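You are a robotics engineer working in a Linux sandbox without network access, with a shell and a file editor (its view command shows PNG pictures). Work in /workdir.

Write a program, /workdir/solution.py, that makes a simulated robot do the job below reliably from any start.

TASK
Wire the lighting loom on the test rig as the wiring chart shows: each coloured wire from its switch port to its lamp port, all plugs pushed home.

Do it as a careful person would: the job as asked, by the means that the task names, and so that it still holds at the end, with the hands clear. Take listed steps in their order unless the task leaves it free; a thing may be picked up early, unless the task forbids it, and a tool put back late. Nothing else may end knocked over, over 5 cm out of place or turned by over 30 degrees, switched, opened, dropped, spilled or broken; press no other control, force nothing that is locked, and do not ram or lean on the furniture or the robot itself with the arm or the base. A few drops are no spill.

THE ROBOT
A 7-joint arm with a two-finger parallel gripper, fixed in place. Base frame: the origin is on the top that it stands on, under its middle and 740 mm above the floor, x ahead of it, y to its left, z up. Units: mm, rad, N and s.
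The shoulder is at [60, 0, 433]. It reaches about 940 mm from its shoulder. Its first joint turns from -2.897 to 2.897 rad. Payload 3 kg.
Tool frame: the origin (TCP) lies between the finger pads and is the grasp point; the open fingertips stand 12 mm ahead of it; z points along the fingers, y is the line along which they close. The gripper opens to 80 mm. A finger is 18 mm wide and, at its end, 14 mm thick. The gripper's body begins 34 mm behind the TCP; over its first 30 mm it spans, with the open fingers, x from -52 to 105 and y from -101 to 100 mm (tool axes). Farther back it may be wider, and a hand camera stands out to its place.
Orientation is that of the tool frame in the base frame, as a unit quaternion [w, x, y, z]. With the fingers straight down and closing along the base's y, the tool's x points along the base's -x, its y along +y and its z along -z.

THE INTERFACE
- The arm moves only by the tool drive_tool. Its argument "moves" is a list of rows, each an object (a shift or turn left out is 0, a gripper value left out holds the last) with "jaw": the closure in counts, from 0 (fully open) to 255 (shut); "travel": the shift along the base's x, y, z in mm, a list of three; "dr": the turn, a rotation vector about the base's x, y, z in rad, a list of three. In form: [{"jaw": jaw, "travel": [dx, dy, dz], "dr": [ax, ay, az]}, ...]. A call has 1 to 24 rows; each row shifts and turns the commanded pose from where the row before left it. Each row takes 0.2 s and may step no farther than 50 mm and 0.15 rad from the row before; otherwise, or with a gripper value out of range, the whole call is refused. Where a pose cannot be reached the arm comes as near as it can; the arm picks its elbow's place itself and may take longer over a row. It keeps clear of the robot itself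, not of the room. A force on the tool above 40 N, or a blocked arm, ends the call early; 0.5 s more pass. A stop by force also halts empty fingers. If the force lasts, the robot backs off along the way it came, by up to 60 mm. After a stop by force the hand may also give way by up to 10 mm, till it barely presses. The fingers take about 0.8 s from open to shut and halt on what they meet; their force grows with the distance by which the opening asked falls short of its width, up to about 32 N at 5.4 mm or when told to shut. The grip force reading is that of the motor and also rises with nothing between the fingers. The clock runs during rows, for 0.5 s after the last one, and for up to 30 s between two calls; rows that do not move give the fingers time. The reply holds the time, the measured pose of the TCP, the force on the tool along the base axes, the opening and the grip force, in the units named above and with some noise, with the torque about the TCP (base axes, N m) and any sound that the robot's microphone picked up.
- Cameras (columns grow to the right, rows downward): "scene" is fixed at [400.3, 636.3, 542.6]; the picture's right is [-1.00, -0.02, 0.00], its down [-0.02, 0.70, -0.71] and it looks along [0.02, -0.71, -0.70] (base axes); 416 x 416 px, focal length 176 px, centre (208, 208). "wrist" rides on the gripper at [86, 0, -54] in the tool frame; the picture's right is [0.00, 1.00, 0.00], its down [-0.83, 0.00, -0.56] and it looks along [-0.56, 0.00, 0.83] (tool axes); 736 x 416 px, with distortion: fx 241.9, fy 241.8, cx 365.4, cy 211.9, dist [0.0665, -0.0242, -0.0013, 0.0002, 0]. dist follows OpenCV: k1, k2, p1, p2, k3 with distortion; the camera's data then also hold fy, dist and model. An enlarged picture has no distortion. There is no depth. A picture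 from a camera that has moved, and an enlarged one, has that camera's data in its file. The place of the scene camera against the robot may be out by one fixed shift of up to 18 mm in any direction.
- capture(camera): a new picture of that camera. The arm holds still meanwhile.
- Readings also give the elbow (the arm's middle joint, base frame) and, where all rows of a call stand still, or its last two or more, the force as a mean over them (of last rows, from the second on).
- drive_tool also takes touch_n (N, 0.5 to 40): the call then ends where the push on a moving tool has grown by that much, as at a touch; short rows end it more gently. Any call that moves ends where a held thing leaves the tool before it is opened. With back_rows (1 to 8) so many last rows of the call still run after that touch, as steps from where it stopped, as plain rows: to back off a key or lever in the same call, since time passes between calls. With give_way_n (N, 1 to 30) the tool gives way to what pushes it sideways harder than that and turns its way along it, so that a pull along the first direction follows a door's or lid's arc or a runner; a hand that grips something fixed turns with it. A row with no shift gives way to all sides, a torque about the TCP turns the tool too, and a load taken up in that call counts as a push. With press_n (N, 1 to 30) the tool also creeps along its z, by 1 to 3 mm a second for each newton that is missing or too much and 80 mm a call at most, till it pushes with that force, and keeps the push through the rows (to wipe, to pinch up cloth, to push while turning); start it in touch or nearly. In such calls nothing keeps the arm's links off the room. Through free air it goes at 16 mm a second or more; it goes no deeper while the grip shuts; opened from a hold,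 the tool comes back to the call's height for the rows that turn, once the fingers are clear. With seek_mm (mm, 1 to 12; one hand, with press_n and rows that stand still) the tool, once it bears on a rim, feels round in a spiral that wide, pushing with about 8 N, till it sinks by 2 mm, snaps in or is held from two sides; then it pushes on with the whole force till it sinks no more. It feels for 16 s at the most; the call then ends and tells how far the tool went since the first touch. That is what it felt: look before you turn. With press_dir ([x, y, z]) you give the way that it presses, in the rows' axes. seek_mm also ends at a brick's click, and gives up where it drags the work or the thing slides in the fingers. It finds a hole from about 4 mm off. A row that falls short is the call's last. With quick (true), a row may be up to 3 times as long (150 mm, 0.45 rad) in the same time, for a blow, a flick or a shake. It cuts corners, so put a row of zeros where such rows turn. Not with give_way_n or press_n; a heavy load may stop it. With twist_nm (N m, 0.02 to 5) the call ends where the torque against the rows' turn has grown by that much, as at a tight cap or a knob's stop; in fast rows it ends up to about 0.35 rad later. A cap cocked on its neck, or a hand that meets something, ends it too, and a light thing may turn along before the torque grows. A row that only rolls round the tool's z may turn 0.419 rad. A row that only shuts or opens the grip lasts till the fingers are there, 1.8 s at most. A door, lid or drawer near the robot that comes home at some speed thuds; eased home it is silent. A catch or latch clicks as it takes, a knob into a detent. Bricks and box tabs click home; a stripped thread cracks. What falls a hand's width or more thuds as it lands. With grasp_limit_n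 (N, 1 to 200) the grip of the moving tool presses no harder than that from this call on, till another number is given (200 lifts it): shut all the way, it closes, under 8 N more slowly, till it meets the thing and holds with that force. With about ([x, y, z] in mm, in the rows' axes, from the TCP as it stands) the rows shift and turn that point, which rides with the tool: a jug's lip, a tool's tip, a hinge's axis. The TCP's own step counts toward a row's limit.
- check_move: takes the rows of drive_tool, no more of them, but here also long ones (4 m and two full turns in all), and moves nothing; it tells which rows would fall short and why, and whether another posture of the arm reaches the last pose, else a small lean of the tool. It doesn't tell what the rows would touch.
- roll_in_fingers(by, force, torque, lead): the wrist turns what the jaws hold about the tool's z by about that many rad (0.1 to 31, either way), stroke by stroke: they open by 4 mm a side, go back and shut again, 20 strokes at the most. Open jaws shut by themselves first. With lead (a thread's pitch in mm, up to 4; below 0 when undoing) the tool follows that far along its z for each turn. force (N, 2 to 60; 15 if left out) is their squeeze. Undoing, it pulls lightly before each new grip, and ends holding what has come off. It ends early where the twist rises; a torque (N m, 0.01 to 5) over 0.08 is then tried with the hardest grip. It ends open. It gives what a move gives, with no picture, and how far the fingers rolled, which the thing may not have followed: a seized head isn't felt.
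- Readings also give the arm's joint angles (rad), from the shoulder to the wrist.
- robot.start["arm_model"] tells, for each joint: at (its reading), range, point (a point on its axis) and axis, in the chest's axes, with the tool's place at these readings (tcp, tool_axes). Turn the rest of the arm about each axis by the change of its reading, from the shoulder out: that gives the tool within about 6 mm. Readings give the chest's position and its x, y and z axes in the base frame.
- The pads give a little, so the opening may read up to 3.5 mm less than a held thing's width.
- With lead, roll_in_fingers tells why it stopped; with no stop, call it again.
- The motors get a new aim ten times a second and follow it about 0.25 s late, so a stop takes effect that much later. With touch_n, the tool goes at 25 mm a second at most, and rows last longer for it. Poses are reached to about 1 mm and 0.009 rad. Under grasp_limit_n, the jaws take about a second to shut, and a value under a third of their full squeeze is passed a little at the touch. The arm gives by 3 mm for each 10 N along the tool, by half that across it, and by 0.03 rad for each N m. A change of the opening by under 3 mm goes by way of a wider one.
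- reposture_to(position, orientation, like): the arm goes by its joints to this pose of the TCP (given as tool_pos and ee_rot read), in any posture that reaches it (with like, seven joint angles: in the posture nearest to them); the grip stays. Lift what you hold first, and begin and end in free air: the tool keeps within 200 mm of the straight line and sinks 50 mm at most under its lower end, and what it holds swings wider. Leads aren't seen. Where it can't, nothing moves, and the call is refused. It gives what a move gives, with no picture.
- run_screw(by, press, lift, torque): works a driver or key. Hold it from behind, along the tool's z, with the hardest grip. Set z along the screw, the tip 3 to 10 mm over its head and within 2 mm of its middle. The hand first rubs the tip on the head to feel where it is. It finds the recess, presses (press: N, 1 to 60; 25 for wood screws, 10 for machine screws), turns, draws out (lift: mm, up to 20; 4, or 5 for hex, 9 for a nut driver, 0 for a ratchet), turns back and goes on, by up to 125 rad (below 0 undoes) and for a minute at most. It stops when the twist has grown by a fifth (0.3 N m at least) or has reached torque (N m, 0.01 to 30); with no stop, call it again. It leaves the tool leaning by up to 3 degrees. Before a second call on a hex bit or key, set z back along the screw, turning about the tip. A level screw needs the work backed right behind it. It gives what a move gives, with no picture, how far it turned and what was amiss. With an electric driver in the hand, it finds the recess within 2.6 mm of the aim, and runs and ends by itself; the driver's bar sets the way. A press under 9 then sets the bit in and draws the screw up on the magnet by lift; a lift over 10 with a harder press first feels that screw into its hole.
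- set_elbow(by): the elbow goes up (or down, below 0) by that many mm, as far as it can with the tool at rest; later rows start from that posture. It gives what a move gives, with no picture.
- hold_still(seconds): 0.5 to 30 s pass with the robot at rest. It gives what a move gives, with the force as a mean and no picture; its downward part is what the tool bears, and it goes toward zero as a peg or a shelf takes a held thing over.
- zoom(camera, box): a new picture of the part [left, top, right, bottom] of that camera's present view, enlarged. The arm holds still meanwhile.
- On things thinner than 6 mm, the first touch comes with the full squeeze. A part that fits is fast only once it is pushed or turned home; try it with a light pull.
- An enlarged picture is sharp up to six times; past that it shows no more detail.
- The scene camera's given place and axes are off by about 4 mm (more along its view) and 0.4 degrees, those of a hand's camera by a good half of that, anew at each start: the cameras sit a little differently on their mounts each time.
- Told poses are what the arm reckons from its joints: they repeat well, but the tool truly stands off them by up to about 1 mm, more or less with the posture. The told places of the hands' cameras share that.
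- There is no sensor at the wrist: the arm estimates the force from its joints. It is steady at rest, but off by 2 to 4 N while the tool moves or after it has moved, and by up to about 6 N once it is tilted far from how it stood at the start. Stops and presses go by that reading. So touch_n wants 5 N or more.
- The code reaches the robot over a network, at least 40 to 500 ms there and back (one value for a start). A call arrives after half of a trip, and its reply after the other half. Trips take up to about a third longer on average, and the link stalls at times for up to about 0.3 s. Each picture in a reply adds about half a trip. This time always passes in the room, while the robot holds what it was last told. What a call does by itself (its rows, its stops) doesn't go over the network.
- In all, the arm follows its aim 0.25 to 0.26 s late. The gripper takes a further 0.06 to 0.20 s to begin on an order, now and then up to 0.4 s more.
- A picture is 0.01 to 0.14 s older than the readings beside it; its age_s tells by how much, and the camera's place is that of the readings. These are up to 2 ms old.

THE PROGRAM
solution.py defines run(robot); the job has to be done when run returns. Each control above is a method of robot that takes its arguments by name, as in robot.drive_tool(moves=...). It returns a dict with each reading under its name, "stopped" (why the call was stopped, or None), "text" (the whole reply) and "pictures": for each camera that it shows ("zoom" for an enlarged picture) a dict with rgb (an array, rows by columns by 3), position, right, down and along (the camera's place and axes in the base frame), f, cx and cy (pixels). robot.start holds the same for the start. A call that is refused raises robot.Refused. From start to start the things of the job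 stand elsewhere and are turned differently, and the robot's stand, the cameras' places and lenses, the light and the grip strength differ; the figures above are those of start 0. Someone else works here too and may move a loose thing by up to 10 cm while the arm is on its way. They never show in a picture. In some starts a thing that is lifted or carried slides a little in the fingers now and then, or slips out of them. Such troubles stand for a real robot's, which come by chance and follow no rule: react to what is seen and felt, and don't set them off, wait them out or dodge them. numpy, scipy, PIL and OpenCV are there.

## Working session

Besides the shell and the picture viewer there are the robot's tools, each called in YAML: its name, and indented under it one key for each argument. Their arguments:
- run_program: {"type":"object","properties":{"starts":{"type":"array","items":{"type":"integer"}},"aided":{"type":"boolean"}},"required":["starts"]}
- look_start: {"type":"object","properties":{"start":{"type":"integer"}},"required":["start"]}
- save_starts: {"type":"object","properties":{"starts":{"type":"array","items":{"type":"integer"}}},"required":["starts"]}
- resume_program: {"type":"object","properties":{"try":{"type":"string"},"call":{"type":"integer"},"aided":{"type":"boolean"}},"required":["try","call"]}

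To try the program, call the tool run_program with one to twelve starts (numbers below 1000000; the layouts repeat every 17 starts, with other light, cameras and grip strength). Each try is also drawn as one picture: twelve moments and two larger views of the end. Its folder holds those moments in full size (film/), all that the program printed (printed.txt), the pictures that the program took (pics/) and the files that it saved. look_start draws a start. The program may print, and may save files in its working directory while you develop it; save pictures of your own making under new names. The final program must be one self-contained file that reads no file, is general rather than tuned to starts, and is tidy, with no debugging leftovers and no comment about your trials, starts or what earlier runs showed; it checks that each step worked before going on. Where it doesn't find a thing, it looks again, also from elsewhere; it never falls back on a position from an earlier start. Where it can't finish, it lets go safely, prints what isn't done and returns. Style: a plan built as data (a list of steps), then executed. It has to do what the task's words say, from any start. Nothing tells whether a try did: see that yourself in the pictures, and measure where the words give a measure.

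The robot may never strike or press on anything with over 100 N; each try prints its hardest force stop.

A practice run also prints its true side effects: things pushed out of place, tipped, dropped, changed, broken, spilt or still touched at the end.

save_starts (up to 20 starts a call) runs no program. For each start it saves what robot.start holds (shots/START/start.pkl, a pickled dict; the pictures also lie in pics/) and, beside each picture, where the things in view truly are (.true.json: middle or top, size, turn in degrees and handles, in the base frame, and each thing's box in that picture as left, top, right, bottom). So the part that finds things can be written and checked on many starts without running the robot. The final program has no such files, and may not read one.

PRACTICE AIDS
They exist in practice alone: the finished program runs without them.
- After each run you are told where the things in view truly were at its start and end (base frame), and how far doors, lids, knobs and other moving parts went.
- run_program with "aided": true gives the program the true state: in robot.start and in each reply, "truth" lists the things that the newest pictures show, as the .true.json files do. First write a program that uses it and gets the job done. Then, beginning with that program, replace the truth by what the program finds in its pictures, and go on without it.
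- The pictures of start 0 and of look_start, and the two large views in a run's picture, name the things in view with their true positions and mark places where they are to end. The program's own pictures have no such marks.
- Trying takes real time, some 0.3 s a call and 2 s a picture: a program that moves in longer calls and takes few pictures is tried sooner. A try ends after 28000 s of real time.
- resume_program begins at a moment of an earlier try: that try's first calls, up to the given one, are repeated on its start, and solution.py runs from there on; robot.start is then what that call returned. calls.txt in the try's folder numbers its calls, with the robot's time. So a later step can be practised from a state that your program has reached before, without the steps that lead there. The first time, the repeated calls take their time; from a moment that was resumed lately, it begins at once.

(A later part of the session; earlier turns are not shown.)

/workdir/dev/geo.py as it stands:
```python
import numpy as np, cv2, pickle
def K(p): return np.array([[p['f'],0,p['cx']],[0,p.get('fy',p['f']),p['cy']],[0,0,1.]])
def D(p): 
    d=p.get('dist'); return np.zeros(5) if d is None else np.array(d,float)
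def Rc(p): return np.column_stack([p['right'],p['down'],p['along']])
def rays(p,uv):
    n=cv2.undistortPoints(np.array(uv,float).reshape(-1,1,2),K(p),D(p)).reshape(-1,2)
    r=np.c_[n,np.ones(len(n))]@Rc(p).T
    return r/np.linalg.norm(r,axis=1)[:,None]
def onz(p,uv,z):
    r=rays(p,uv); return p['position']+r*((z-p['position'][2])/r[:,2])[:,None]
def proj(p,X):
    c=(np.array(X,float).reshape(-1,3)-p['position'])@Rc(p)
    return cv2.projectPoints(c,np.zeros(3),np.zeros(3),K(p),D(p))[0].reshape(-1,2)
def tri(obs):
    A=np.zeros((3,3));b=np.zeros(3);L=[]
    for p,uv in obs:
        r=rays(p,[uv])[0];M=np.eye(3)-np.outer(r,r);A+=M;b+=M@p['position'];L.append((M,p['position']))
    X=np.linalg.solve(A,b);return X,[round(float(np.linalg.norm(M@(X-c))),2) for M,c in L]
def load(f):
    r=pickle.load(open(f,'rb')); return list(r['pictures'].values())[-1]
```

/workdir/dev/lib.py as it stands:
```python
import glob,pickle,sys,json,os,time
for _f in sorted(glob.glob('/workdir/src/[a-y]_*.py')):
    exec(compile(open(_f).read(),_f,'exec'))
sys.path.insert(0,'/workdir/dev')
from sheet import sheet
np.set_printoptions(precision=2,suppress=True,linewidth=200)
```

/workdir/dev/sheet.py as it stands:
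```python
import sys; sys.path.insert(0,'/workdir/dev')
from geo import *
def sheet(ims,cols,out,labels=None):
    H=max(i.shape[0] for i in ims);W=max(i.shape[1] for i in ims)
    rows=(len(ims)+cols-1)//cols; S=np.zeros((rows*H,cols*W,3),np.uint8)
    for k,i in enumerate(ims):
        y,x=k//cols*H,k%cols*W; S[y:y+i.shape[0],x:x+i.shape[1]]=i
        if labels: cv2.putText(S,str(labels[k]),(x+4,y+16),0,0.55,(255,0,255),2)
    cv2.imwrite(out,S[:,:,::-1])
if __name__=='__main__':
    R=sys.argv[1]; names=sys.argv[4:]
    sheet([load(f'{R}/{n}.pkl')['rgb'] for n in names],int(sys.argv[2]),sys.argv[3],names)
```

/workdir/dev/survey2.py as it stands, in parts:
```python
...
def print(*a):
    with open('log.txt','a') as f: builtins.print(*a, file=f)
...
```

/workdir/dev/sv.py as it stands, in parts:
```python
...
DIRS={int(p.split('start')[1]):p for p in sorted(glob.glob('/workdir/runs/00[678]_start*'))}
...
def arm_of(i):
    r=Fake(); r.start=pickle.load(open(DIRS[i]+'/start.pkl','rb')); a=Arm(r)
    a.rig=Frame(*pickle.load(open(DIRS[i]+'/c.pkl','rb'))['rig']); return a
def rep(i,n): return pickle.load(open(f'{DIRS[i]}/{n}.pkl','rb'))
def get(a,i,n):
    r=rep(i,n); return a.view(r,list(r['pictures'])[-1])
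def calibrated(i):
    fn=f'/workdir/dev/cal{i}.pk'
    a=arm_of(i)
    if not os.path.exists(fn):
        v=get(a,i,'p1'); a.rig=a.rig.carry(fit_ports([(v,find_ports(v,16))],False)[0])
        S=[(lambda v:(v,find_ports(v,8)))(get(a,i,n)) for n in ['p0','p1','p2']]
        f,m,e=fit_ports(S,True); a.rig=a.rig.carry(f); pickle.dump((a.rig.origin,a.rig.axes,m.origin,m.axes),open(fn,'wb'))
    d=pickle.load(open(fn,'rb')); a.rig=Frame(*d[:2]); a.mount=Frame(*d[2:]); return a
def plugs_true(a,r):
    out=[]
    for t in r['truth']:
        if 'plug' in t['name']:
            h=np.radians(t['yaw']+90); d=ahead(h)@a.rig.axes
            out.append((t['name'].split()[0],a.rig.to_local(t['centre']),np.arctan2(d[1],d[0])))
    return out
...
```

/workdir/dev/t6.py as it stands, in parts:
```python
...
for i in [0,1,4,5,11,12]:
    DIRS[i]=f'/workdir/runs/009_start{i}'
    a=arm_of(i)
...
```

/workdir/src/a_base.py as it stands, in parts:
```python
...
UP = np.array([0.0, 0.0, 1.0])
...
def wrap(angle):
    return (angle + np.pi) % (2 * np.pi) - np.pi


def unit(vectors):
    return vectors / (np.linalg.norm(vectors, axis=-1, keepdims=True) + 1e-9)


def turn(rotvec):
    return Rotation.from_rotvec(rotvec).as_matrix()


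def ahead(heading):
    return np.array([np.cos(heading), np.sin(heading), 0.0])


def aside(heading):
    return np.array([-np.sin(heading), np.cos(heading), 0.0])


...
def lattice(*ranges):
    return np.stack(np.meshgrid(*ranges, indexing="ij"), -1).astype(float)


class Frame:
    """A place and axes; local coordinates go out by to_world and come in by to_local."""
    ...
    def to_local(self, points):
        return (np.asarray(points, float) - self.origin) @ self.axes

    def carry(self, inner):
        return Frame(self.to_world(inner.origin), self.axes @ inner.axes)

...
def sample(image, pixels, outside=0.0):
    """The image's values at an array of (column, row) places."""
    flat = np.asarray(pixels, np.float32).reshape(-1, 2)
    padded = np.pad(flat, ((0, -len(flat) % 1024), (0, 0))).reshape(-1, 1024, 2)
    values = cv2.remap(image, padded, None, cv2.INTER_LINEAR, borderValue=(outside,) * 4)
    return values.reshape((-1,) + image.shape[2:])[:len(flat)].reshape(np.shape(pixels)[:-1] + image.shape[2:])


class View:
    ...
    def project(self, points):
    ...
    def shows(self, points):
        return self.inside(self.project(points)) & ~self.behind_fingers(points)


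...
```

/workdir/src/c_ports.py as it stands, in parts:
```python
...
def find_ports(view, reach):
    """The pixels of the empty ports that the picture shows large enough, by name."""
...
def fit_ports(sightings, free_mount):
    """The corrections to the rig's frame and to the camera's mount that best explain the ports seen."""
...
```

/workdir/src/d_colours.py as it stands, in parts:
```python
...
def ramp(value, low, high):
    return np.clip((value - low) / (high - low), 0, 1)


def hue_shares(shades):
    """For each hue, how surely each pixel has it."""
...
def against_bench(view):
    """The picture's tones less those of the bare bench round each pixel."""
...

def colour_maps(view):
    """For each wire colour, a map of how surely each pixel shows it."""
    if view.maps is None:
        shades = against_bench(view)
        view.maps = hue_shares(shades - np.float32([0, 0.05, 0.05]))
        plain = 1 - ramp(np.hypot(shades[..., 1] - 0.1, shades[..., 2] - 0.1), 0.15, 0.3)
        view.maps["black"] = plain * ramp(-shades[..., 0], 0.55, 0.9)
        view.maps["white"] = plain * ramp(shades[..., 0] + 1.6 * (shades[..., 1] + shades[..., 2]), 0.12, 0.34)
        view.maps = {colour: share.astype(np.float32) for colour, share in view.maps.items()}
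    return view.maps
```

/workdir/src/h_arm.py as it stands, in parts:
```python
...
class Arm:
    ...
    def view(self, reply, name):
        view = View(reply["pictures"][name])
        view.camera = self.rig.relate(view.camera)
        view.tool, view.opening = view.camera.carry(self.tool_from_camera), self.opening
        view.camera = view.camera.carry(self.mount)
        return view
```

View /workdir/pics/s.png

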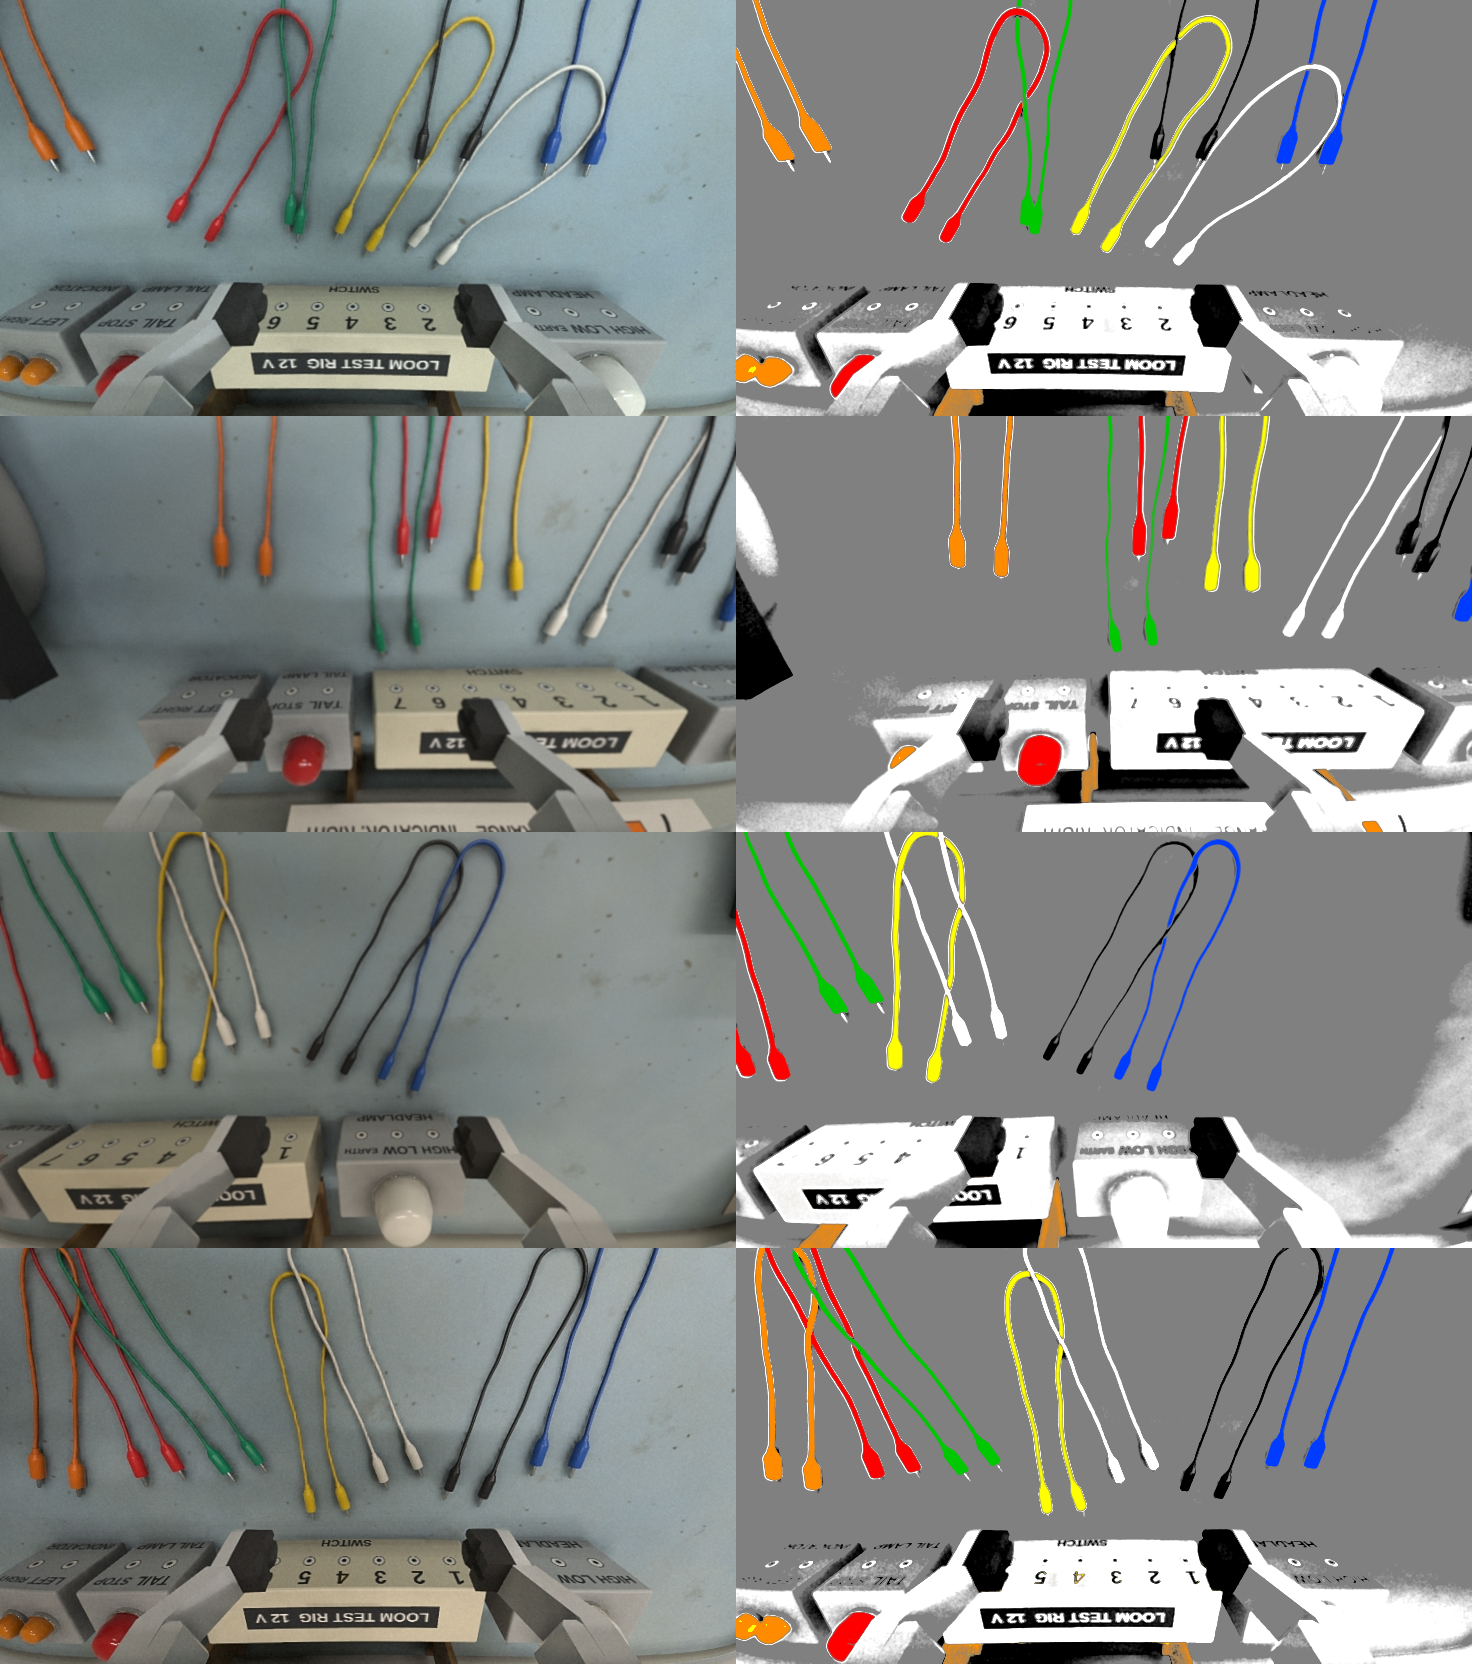

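```bash
cd /workdir && python3 - <<'EOF'
p='/workdir/src/d_colours.py'; s=open(p).read()
old=s[s.index("def colour_maps"):]
new='''def colour_maps(view):
    """For each wire colour, a map of how surely each pixel shows it."""
    if view.maps is None:
        shades = against_bench(view)
        bright, red, yellow = np.moveaxis(shades, -1, 0)
        maps = hue_shares(shades - np.float32([0, 0.05, 0.05]))
        plain = 1 - ramp(np.hypot(red - 0.1, yellow - 0.1), 0.15, 0.3)
        fringe = ndimage.maximum_filter(maps["red"] + maps["orange"] + maps["yellow"], 7)
        maps["black"] = ndimage.grey_closing(plain * ramp(-bright, 0.5, 0.85), 3)
        maps["white"] = plain * (1 - fringe) * ramp(bright + 1.6 * (red + yellow), 0.12, 0.34)
        view.maps = {colour: share.astype(np.float32) for colour, share in maps.items()}
    return view.maps


def evidence(view, colour, pixels):
    """How surely the pixels show the colour, and how far they can tell: other wires may hide it."""
    maps = colour_maps(view)
    others = sum(share for name, share in maps.items() if name != colour)
    return sample(maps[colour], pixels), np.clip(1 - sample(others, pixels), 0, 1)


'''
open(p,'w').write(s.replace(old,new))
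EOF
cat > dev/t9.py <<'EOF'
from sv import *
ims=[]
for i in [0,4,12,1]:
    DIRS[i]=f'/workdir/runs/009_start{i}'
    a=arm_of(i)
    f,a.mount,e=fit_ports([(lambda v:(v,find_ports(v,8)))(get(a,i,f'k{j}')) for j in range(9)],True); a.rig=a.rig.carry(f)
    v=get(a,i,'f80')
    for c,p,h in plugs_true(a,rep(i,'f80')):
        g=lattice(np.arange(-35,35,.125),np.arange(-12,12,.125)); P=[*p[:2],5.5]+g[...,:1]*ahead(h)+g[...,1:]*aside(h)
        if v.shows(P).mean()>.9:
            im=sample(v.rgb,v.project(P)).astype(np.uint8).copy()
            for u in range(-35,35,5): cv2.line(im,(0,(u+35)*8),(20,(u+35)*8),(255,0,255)); cv2.putText(im,str(u),(0,(u+35)*8-2),0,.4,(0,0,0))
            ims.append(im)
sheet(ims[:8],8,'/workdir/pics/s.png')
EOF
cd dev; python3 t9.py
```

```text
(no output)
```

View /workdir/pics/s.png

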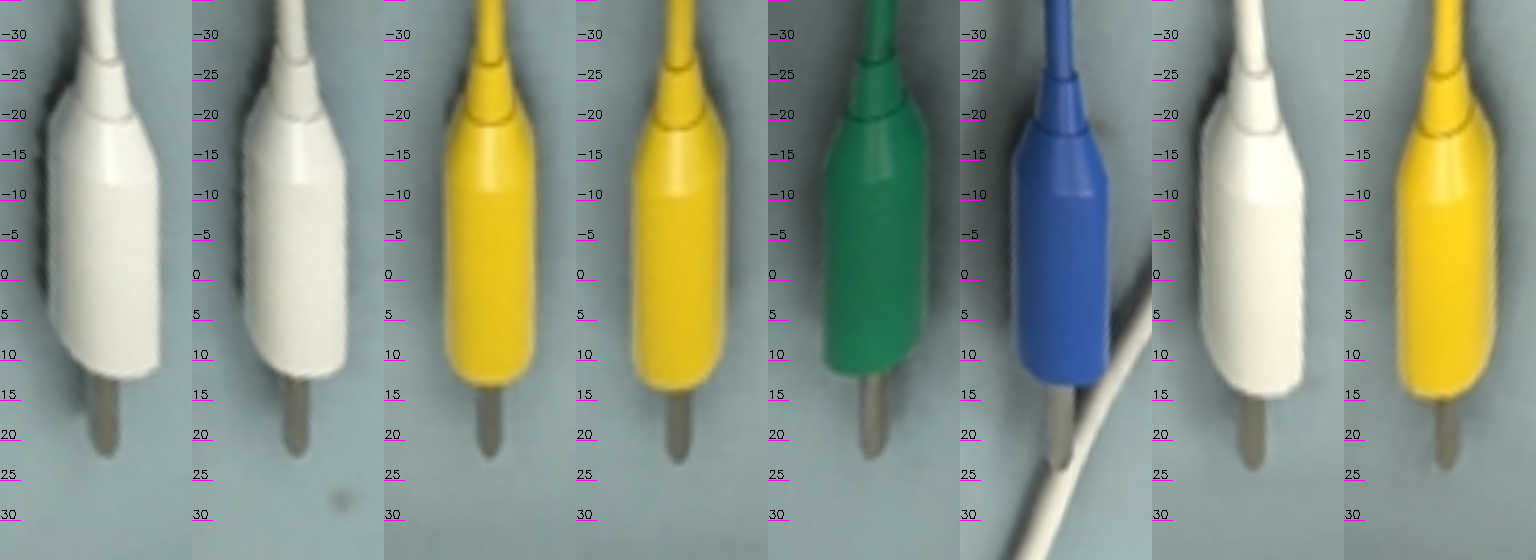

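```bash
cd /workdir && cat > src/e_plugs.py <<'EOF'
# ---------------------------------------------------------------- plugs and wires

PIN = 13.0
PLUG_RADIUS = 5.5
WIRE_RADIUS = 1.8
# The coloured part as a stack of cylinders (rear, front, radius), measured from the base of the pin.
PLUG_PROFILE = [(-24.8, 0, 5.5), (-27.5, -24, 4.9), (-30, -27, 4.2), (-32, -29, 3.6), (-38, -31, 2.7),
                (-46, -37, WIRE_RADIUS)]


class Plug(namedtuple("Plug", "colour nose heading pitch")):
    """A plug's pose: the base of its pin, and where the pin points."""

    @property
    def frame(self):
        return Frame(self.nose, turn(UP * self.heading) @ turn([0, -self.pitch, 0]))

    def at(self, along):
        return self.nose + np.multiply.outer(along, self.frame.axes[:, 0])

    def moved(self, change):
        """The plug shifted (ahead, aside, up) and turned (heading, pitch) about the middle of its body."""
        middle = self.at(-15) + turn(UP * self.heading) @ change[:3]
        turned = Plug(self.colour, middle, self.heading + change[3], self.pitch + change[4])
        return turned._replace(nose=turned.at(15))

    def outline_distance(self, eye, rays):
        """By how much each ray passes outside the plug's outline, in mm."""
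        eye, rays = self.frame.to_local(eye), rays @ self.frame.axes
        across = np.hypot(rays[:, 1], rays[:, 2]) + 1e-6
        nearest = eye - rays * (rays[:, 1:] @ eye[1:] / across ** 2)[:, None]
        offset = np.hypot(nearest[:, 1], nearest[:, 2])
        distances = []
        for rear, front, radius in PLUG_PROFILE:
            slant = np.abs(rays[:, 0]) * np.sqrt(np.maximum(radius ** 2 - offset ** 2, 0))
            beyond = np.maximum(nearest[:, 0] - front, rear - nearest[:, 0]) * across - slant
            distances.append(np.maximum(offset - radius, beyond))
        return np.min(distances, 0)


def seen_on_bench(view, points):
    """Which points the picture shows against the bench, not against the rig."""
    eye = view.camera.origin
    behind = eye[0] + (points[..., 0] - eye[0]) * eye[2] / np.maximum(eye[2] - points[..., 2], 1)
    return view.shows(points) & (behind < -2)


def colour_at(views, colour, points):
    """How surely the points have the colour, by all the pictures that show them."""
    seen, known = 0.03, 0.1
    for view in views:
        share, trust = evidence(view, colour, view.project(points))
        shown = seen_on_bench(view, points)
        seen, known = seen + share * shown, known + np.maximum(trust, share) * shown
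    return (seen / known).astype(np.float32)


def plug_pattern(heading, cell):
    """Weights that add up to about 1 over a plug with its wire, and to about 0 over anything else."""
    reach = np.arange(-28, 29) * cell
    grid = lattice(reach, reach)
    along, across = grid @ ahead(heading)[:2] - 15, np.abs(grid @ aside(heading)[:2])
    body = (along < -1) & (along > -26)
    parts = [
        (0.7, body & (across < 4.8)),
        (0.3, (along < -30) & (along > -54) & (across < 1.6)),
        (-0.5, body & (across > 8) & (across < 11)),
        (-0.3, (along < -35) & (along > -50) & (across > 4.5) & (across < 8)),
        (-0.3, (along > 4) & (along < 10) & (across < 6)),
        (-0.15, (along > 4) & (along < 24) & (across < 2)),
    ]
    return sum(weight * part / part.sum() for weight, part in parts).astype(np.float32)


def spot_plugs(views, colour, low, high, level, cell=1.5):
    """Rough poses of what looks like a plug at that height in a rectangle, likeliest first."""
    points = lattice(np.arange(low[0], high[0], cell), np.arange(low[1], high[1], cell), [level])[:, :, 0]
    shares = colour_at(views, colour, points)
    headings = np.arange(-np.pi, np.pi, np.pi / 24)
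    scores = np.array([cv2.filter2D(shares, -1, plug_pattern(h, cell), borderType=cv2.BORDER_CONSTANT)
                       for h in headings])
    best, plugs = scores.max(0), []
    while best.max() > 0.42 and len(plugs) < 4:
        i, j = np.unravel_index(best.argmax(), best.shape)
        heading = headings[scores[:, i, j].argmax()]
        plugs.append(Plug(colour, points[i, j] + 15 * ahead(heading), heading, 0.0))
        local = plugs[-1].frame.to_local(points)
        best[(np.abs(local[..., 0] + 20) < 35) & (np.abs(local[..., 1]) < 9)] = 0
    return plugs


def outline_samples(view, plug, step=0.7):
    """Rays round the plug, with how surely each shows its colour and how far each can tell."""
    sight = unit(plug.at(-15) - view.camera.origin)
    side = unit(np.cross(plug.frame.axes[:, 0], sight))
    lengthwise = np.cross(sight, side)
    half = 23 * plug.frame.axes[:, 0] @ lengthwise + 9
    grid = lattice(np.arange(-half, half, step), np.arange(-10, 10.1, step)).reshape(-1, 2)
    points = plug.at(-19) + grid @ [lengthwise, side]
    points = points[(points - plug.at(-44)) @ lengthwise > 0]
    points = points[view.shows(points) if plug.colour in HUES else seen_on_bench(view, points)]
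    if len(points) == 0:
        return np.zeros((0, 3)), np.zeros(0), np.zeros(0)
    return (unit(points - view.camera.origin), *evidence(view, plug.colour, view.project(points)))


def fit_plug(views, plug):
    """The pose whose outline best matches the pictures, and the overlap of the two (0 to 1)."""
    scale = np.array([1, 1, 1, 0.05, 0.05])
    for blur in (1.0, 0.4):
        samples = [outline_samples(view, plug) for view in views]
        shares, trust = (np.concatenate([s[k] for s in samples]) for k in (1, 2))
        if trust.sum() < 500:
            return plug, 0.0

        def drawn(x):
            moved = plug.moved(x[:5] * scale)
            distance = np.concatenate([moved.outline_distance(view.camera.origin, s[0])
                                       for view, s in zip(views, samples)])
            return 0.5 - 0.5 * np.tanh((distance - 0.3 - 0.6 * np.tanh(x[5])) / (2 * blur))

        fit = least_squares(lambda x: np.r_[(drawn(x) - shares) * trust, 0.3 * x], np.zeros(6),
                            diff_step=None, max_nfev=15, ftol=1e-3)
        model = drawn(fit.x)
        plug = plug.moved(fit.x[:5] * scale)
    return plug, np.minimum(model, shares) @ trust / (np.maximum(model, shares) @ trust)


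EOF
cat > dev/t10.py <<'EOF'
from sv import *
ALL={}
for i in map(int,sys.argv[1:]):
    a=calibrated(i); V=[get(a,i,n) for n in ['t0','t1','t2']]
    T=sum([plugs_true(a,rep(i,n)) for n in ['t0','t1','t2','p2','pz2']],[])
    t=time.time(); out=[]
    for c in COLOURS:
        for g in spot_plugs(V,c,(-320,-480),(0,480),5.5):
            p,q=fit_plug(V,g); s=f'{c[:3]}({p.nose[0]:.0f},{p.nose[1]:.0f}) q{q:.2f} z{p.at(-15)[2]:.1f} p{p.pitch:.2f}'
            m=[(np.linalg.norm(x[1]-p.at(-9.5)),x) for x in T if x[0]==c]
            if m and min(k[0] for k in m)<9:
                x=min(m,key=lambda k:k[0])[1]; d=p.frame.to_local(x[1]); s+=f' e({d[0]+9.5:.1f},{d[1]:.1f},{np.degrees(wrap(x[2]-p.heading)):.0f})'
            out.append(s)
    print(i,len(out),round(time.time()-t),' | '.join(out))
EOF
cd dev; export OMP_NUM_THREADS=1; python3 t10.py 0 7 5 & python3 t10.py 4 16 1; wait
```

```text
4 19 5 red(-58,-178) q0.93 z4.0 p0.01 e(-1.0,-1.5,0) | red(-82,-213) q0.93 z3.9 p0.00 e(-0.5,-2.2,0) | ora(-101,-290) q0.91 z4.0 p0.03 | ora(-89,-331) q0.91 z4.1 p0.02 | ora(-191,-357) q0.43 z4.5 p0.15 | ora(-279,-390) q0.48 z-0.9 p0.36 | yel(-44,-6) q0.91 z4.1 p0.03 e(-1.6,-0.3,-1) | yel(-34,-46) q0.91 z4.0 p0.03 e(-1.7,0.0,-1) | gre(-124,-88) q0.90 z4.3 p0.01 e(-1.7,-1.2,-0) | gre(-129,-129) q0.90 z3.9 p0.03 e(-1.5,-1.6,-0) | blu(-189,117) q0.89 z4.3 p-0.01 e(-2.3,0.6,-1) | blu(-188,161) q0.89 z3.9 p0.02 e(-1.8,-0.1,-0) | blu(-259,84) q0.35 z2.1 p-0.08 | bla(-54,165) q0.84 z3.4 p0.03 e(-1.1,-1.8,-1) | bla(-29,199) q0.84 z3.6 p0.02 e(-1.0,-2.4,0) | bla(-183,-446) q0.57 z42.9 p0.37 | bla(-191,-437) q0.55 z40.5 p0.14 | whi(-51,74) q0.87 z6.1 p0.05 e(-1.6,-1.0,-0) | whi(-47,115) q0.87 z6.2 p0.05 e(-1.3,-1.0,0)
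16 20 6 red(-72,-205) q0.92 z3.6 p-0.00 | red(-67,-163) q0.92 z3.8 p0.02 e(-0.8,2.5,-0) | ora(-43,-297) q0.92 z3.3 p0.01 | ora(-42,-339) q0.92 z2.9 p0.00 | ora(-279,-340) q0.37 z-5.7 p0.04 | ora(-202,-343) q0.33 z2.8 p-0.05 | yel(-77,-29) q0.92 z4.3 p0.03 e(-1.9,2.0,-0) | yel(-60,8) q0.91 z4.6 p0.03 e(-1.7,1.2,0) | yel(-242,25) q0.39 z1.3 p-0.08 | gre(-151,-24) q0.90 z4.3 p0.04 e(0.1,2.9,0) | gre(-141,-65) q0.90 z4.1 p0.03 e(-0.0,2.7,-0) | blu(-38,265) q0.91 z5.0 p-0.02 e(-1.8,2.1,-2) | blu(-55,225) q0.89 z5.0 p0.02 e(-1.3,2.1,-0) | blu(-215,280) q0.39 z1.8 p-0.18 | bla(-81,142) q0.81 z3.7 p0.02 e(-3.3,1.6,-0) | bla(-62,180) q0.81 z3.8 p0.01 e(-2.8,1.8,-0) | bla(-190,-446) q0.58 z39.3 p0.38 | bla(-291,-364) q0.65 z27.4 p-0.52 | whi(-110,97) q0.88 z6.3 p0.05 e(-1.2,2.0,-0) | whi(-103,57) q0.90 z6.4 p0.01 e(-1.0,2.2,-0)
1 24 6 red(-49,-216) q0.92 z3.9 p0.01 e(-0.2,-0.8,1) | red(-63,-175) q0.91 z4.1 p0.03 e(-1.0,-1.4,-0) | red(-128,-244) q0.37 z-2.8 p-0.22 | red(-275,-281) q0.36 z1.9 p0.19 | ora(-178,-204) q0.91 z4.1 p0.02 | ora(-183,-253) q0.91 z4.0 p-0.00 | ora(-325,-258) q0.50 z7.3 p0.20 | ora(-261,-210) q0.38 z-3.0 p-0.23 | yel(-104,6) q0.90 z4.8 p0.04 e(-0.3,-1.7,0) | yel(-93,-34) q0.91 z4.7 p0.04 e(-0.4,-1.7,-0) | yel(-302,-83) q0.51 z1.9 p-0.11 | yel(-325,-83) q0.70 z1.0 p-0.09 | gre(-87,-133) q0.90 z4.3 p0.02 e(-0.2,-2.1,-0) | gre(-90,-94) q0.90 z4.4 p0.02 e(-0.3,-1.4,0) | blu(-136,269) q0.91 z4.6 p0.00 e(-1.4,-2.0,-1) | blu(-120,232) q0.90 z5.0 p0.01 e(-1.4,-2.0,-1) | blu(-244,171) q0.39 z4.5 p-0.07 | blu(-214,191) q0.37 z1.8 p-0.19 | bla(-118,121) q0.80 z3.9 p0.00 e(-1.2,-1.9,-0) | bla(-123,162) q0.80 z4.3 p0.01 e(-1.2,-2.1,-2) | bla(-192,-446) q0.55 z35.9 p0.09 | bla(-291,-358) q0.72 z34.3 p-0.16 | whi(-54,127) q0.87 z7.0 p0.06 e(0.2,-2.6,-1) | whi(-53,169) q0.86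 z7.0 p0.05 e(-0.7,-2.2,0)
0 21 6 red(-57,-169) q0.91 z4.9 p0.02 | red(-56,-213) q0.93 z4.8 p0.00 | red(-280,-235) q0.46 z0.3 p-0.18 | red(-200,-223) q0.44 z0.5 p-0.15 | ora(-77,-344) q0.93 z5.1 p-0.00 | ora(-60,-305) q0.92 z5.2 p0.01 | ora(-134,-273) q0.36 z2.2 p-0.01 | ora(-148,-301) q0.36 z2.4 p0.05 | yel(-58,-5) q0.91 z5.2 p0.04 e(1.0,-0.7,-0) | yel(-59,-47) q0.91 z5.2 p0.04 e(0.2,-0.4,-0) | gre(-103,-80) q0.90 z5.0 p0.04 e(0.6,-0.7,0) | gre(-96,-122) q0.90 z4.8 p0.03 e(0.1,-0.7,0) | blu(-51,317) q0.91 z5.1 p-0.02 e(0.3,-0.8,-2) | blu(-38,276) q0.92 z5.4 p-0.02 e(0.6,-1.0,-2) | bla(-32,184) q0.81 z4.2 p0.02 e(-0.7,-0.9,-1) | bla(-31,142) q0.80 z4.2 p0.02 e(-0.9,-0.4,-1) | bla(-243,-462) q0.67 z30.9 p0.21 | whi(-78,28) q0.88 z6.9 p0.05 e(0.9,-0.8,-1) | whi(-66,69) q0.88 z7.3 p0.05 e(1.0,-0.9,-1) | whi(-160,53) q0.38 z0.5 p-0.16 | whi(-141,93) q0.37 z0.5 p-0.20
7 22 6 red(-90,-201) q0.93 z5.3 p0.01 | red(-66,-167) q0.93 z5.3 p0.01 e(0.3,1.6,1) | red(-133,-122) q0.37 z0.3 p-0.15 | red(-217,-115) q0.36 z-1.2 p-0.19 | ora(-163,-265) q0.90 z5.0 p0.02 | ora(-153,-306) q0.90 z4.9 p0.03 | ora(-230,-318) q0.38 z8.0 p0.23 | yel(-77,-17) q0.91 z5.9 p0.03 e(0.3,1.2,-0) | yel(-55,18) q0.92 z5.9 p0.03 e(0.5,1.0,0) | gre(-78,-64) q0.63 z7.5 p-0.18 e(3.0,2.4,-9) | gre(-82,-69) q0.68 z5.3 p-0.00 e(-4.2,-2.6,-10) | gre(-250,-60) q0.34 z3.5 p-0.01 | blu(-157,239) q0.89 z6.0 p0.01 e(0.8,0.5,-0) | blu(-157,197) q0.90 z6.0 p0.00 e(1.0,0.9,-1) | bla(-160,113) q0.80 z5.0 p0.00 e(-0.8,1.6,0) | bla(-160,67) q0.77 z5.1 p0.01 e(-0.1,1.8,-0) | bla(-248,-464) q0.68 z26.5 p0.18 | bla(-252,-461) q0.66 z23.3 p0.33 | whi(-62,68) q0.88 z7.8 p0.06 e(-0.6,0.5,0) | whi(-39,103) q0.86 z8.0 p0.06 e(0.1,1.3,0) | whi(-104,160) q0.38 z1.3 p-0.17 | whi(-202,143) q0.37 z4.2 p0.01
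5 19 6 red(-153,-85) q0.90 z5.2 p0.03 e(-0.5,0.4,-0) | red(-139,-113) q0.91 z5.1 p0.03 e(-0.6,-0.3,-0) | red(-227,-114) q0.40 z4.7 p0.09 | ora(-122,-255) q0.91 z4.7 p0.00 | ora(-131,-296) q0.91 z4.6 p0.00 | ora(-201,-238) q0.35 z-0.2 p-0.14 | ora(-212,-279) q0.34 z-0.4 p-0.14 | yel(-100,7) q0.91 z5.2 p0.02 e(0.6,0.6,-1) | yel(-101,-36) q0.91 z5.2 p0.03 e(-0.2,0.1,-0) | gre(-37,-92) q0.90 z4.7 p0.03 e(0.1,0.3,-0) | gre(-30,-134) q0.90 z4.4 p0.02 e(-0.3,-0.0,-0) | blu(-66,285) q0.90 z6.0 p-0.01 e(1.1,0.1,-1) | blu(-58,244) q0.91 z5.4 p-0.03 e(0.6,-0.7,-2) | bla(-111,170) q0.79 z4.5 p0.03 e(0.1,0.7,0) | bla(-130,145) q0.75 z4.4 p0.02 e(-0.1,0.2,-0) | whi(-43,99) q0.87 z7.3 p0.05 e(0.4,-0.3,-0) | whi(-47,55) q0.88 z7.2 p0.05 e(-0.3,-1.1,-1) | whi(-205,-457) q0.69 z20.6 p-0.07 | whi(-140,-452) q0.58 z26.9 p0.17
```

```bash
cd /workdir && df -h . | tail -1; du -sh runs; ls runs/009_start5/pics | head -12; head -5 runs/009_start5/calls.txt | cut -c1-200; cat dev/m2.py | head -60; python3 -c "
import pickle
r=pickle.load(open('runs/004_start0/in.pkl','rb')); print({k:v for k,v in r.items() if k not in ('rgb','truth','pictures')})" | cut -c1-1500; grep -i -n "heard" runs/004_start0/*.txt | cut -c1-400
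```

```text
/dev/vda        252G  2.1G   80G   3% /
634M	runs
000_scene.json
000_scene.png
000_wrist.json
000_wrist.png
005_wrist.json
005_wrist.png
007_wrist.json
007_wrist.png
010_wrist.json
010_wrist.png
011_zoom.json
011_zoom.png
1 1.6 s drive_tool
2 5.3 s drive_tool
3 7.2 s drive_tool
4 7.2 s capture
5 9.8 s drive_tool
import sys; sys.path.insert(0,'dev')
from geo import *
from sheet import sheet
np.set_printoptions(precision=1,suppress=True)
R='runs/003_start0/'
P={n:load(R+n+'.pkl') for n in ['over0','over1','near0','near1','near2','nearz0','nearz1','nearz2','chart']}
h=np.radians(-44.8); d=np.array([np.cos(h),np.sin(h),0]); l=np.array([-d[1],d[0],0]); c=np.array([602.2,71.2,0]); up=np.array([0,0,1.])
def ortho(p,o,ax,ay,w,hh,s):
    g=np.stack(np.meshgrid(np.arange(w),np.arange(hh)),-1).reshape(-1,2)/s
    uv=proj(p,o+g[:,:1]*ax+g[:,1:]*ay).reshape(hh,w,2).astype(np.float32)
    im=cv2.remap(p['rgb'],uv[...,0],uv[...,1],cv2.INTER_CUBIC)
    for k in range(0,w,int(20*s)): cv2.line(im,(k,0),(k,12 if k%(100*s) else 30),(255,0,255))
    for k in range(0,hh,int(20*s)): cv2.line(im,(0,k),(12,k),(255,0,255))
    return im
ims=[ortho(P[n],c+400*l+140*up,-l,-up,2000,370,2.5) for n in ['near1','near2','over0']]
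ims.append(ortho(P['over0'],c+400*l+80*up+100*d,-l,-d,2000,370,2.5))
sheet(ims,1,'pics/a.png')
S={i:pickle.load(open(f'shots/{i}/start.pkl','rb'))['pictures'] for i in range(17)}
sheet([cv2.resize(S[i]['scene']['rgb'][y:y+130,x:x+130],None,fx=4,fy=4,interpolation=cv2.INTER_CUBIC) for i,x,y in [(3,160,100),(7,100,60),(11,100,40),(13,120,80),(14,270,90),(16,210,90)]],3,'pics/b.png')
{'stopped': None, 'text': '3.39 times; it has an f, cx and cy of its own', '3.39 times; it has an f, cx and cy of its own': ''}
runs/004_start0/printed.txt:120:10 -11.106198530270188 [] ["joints allow a turn about the tool's z of", 'heard']
```

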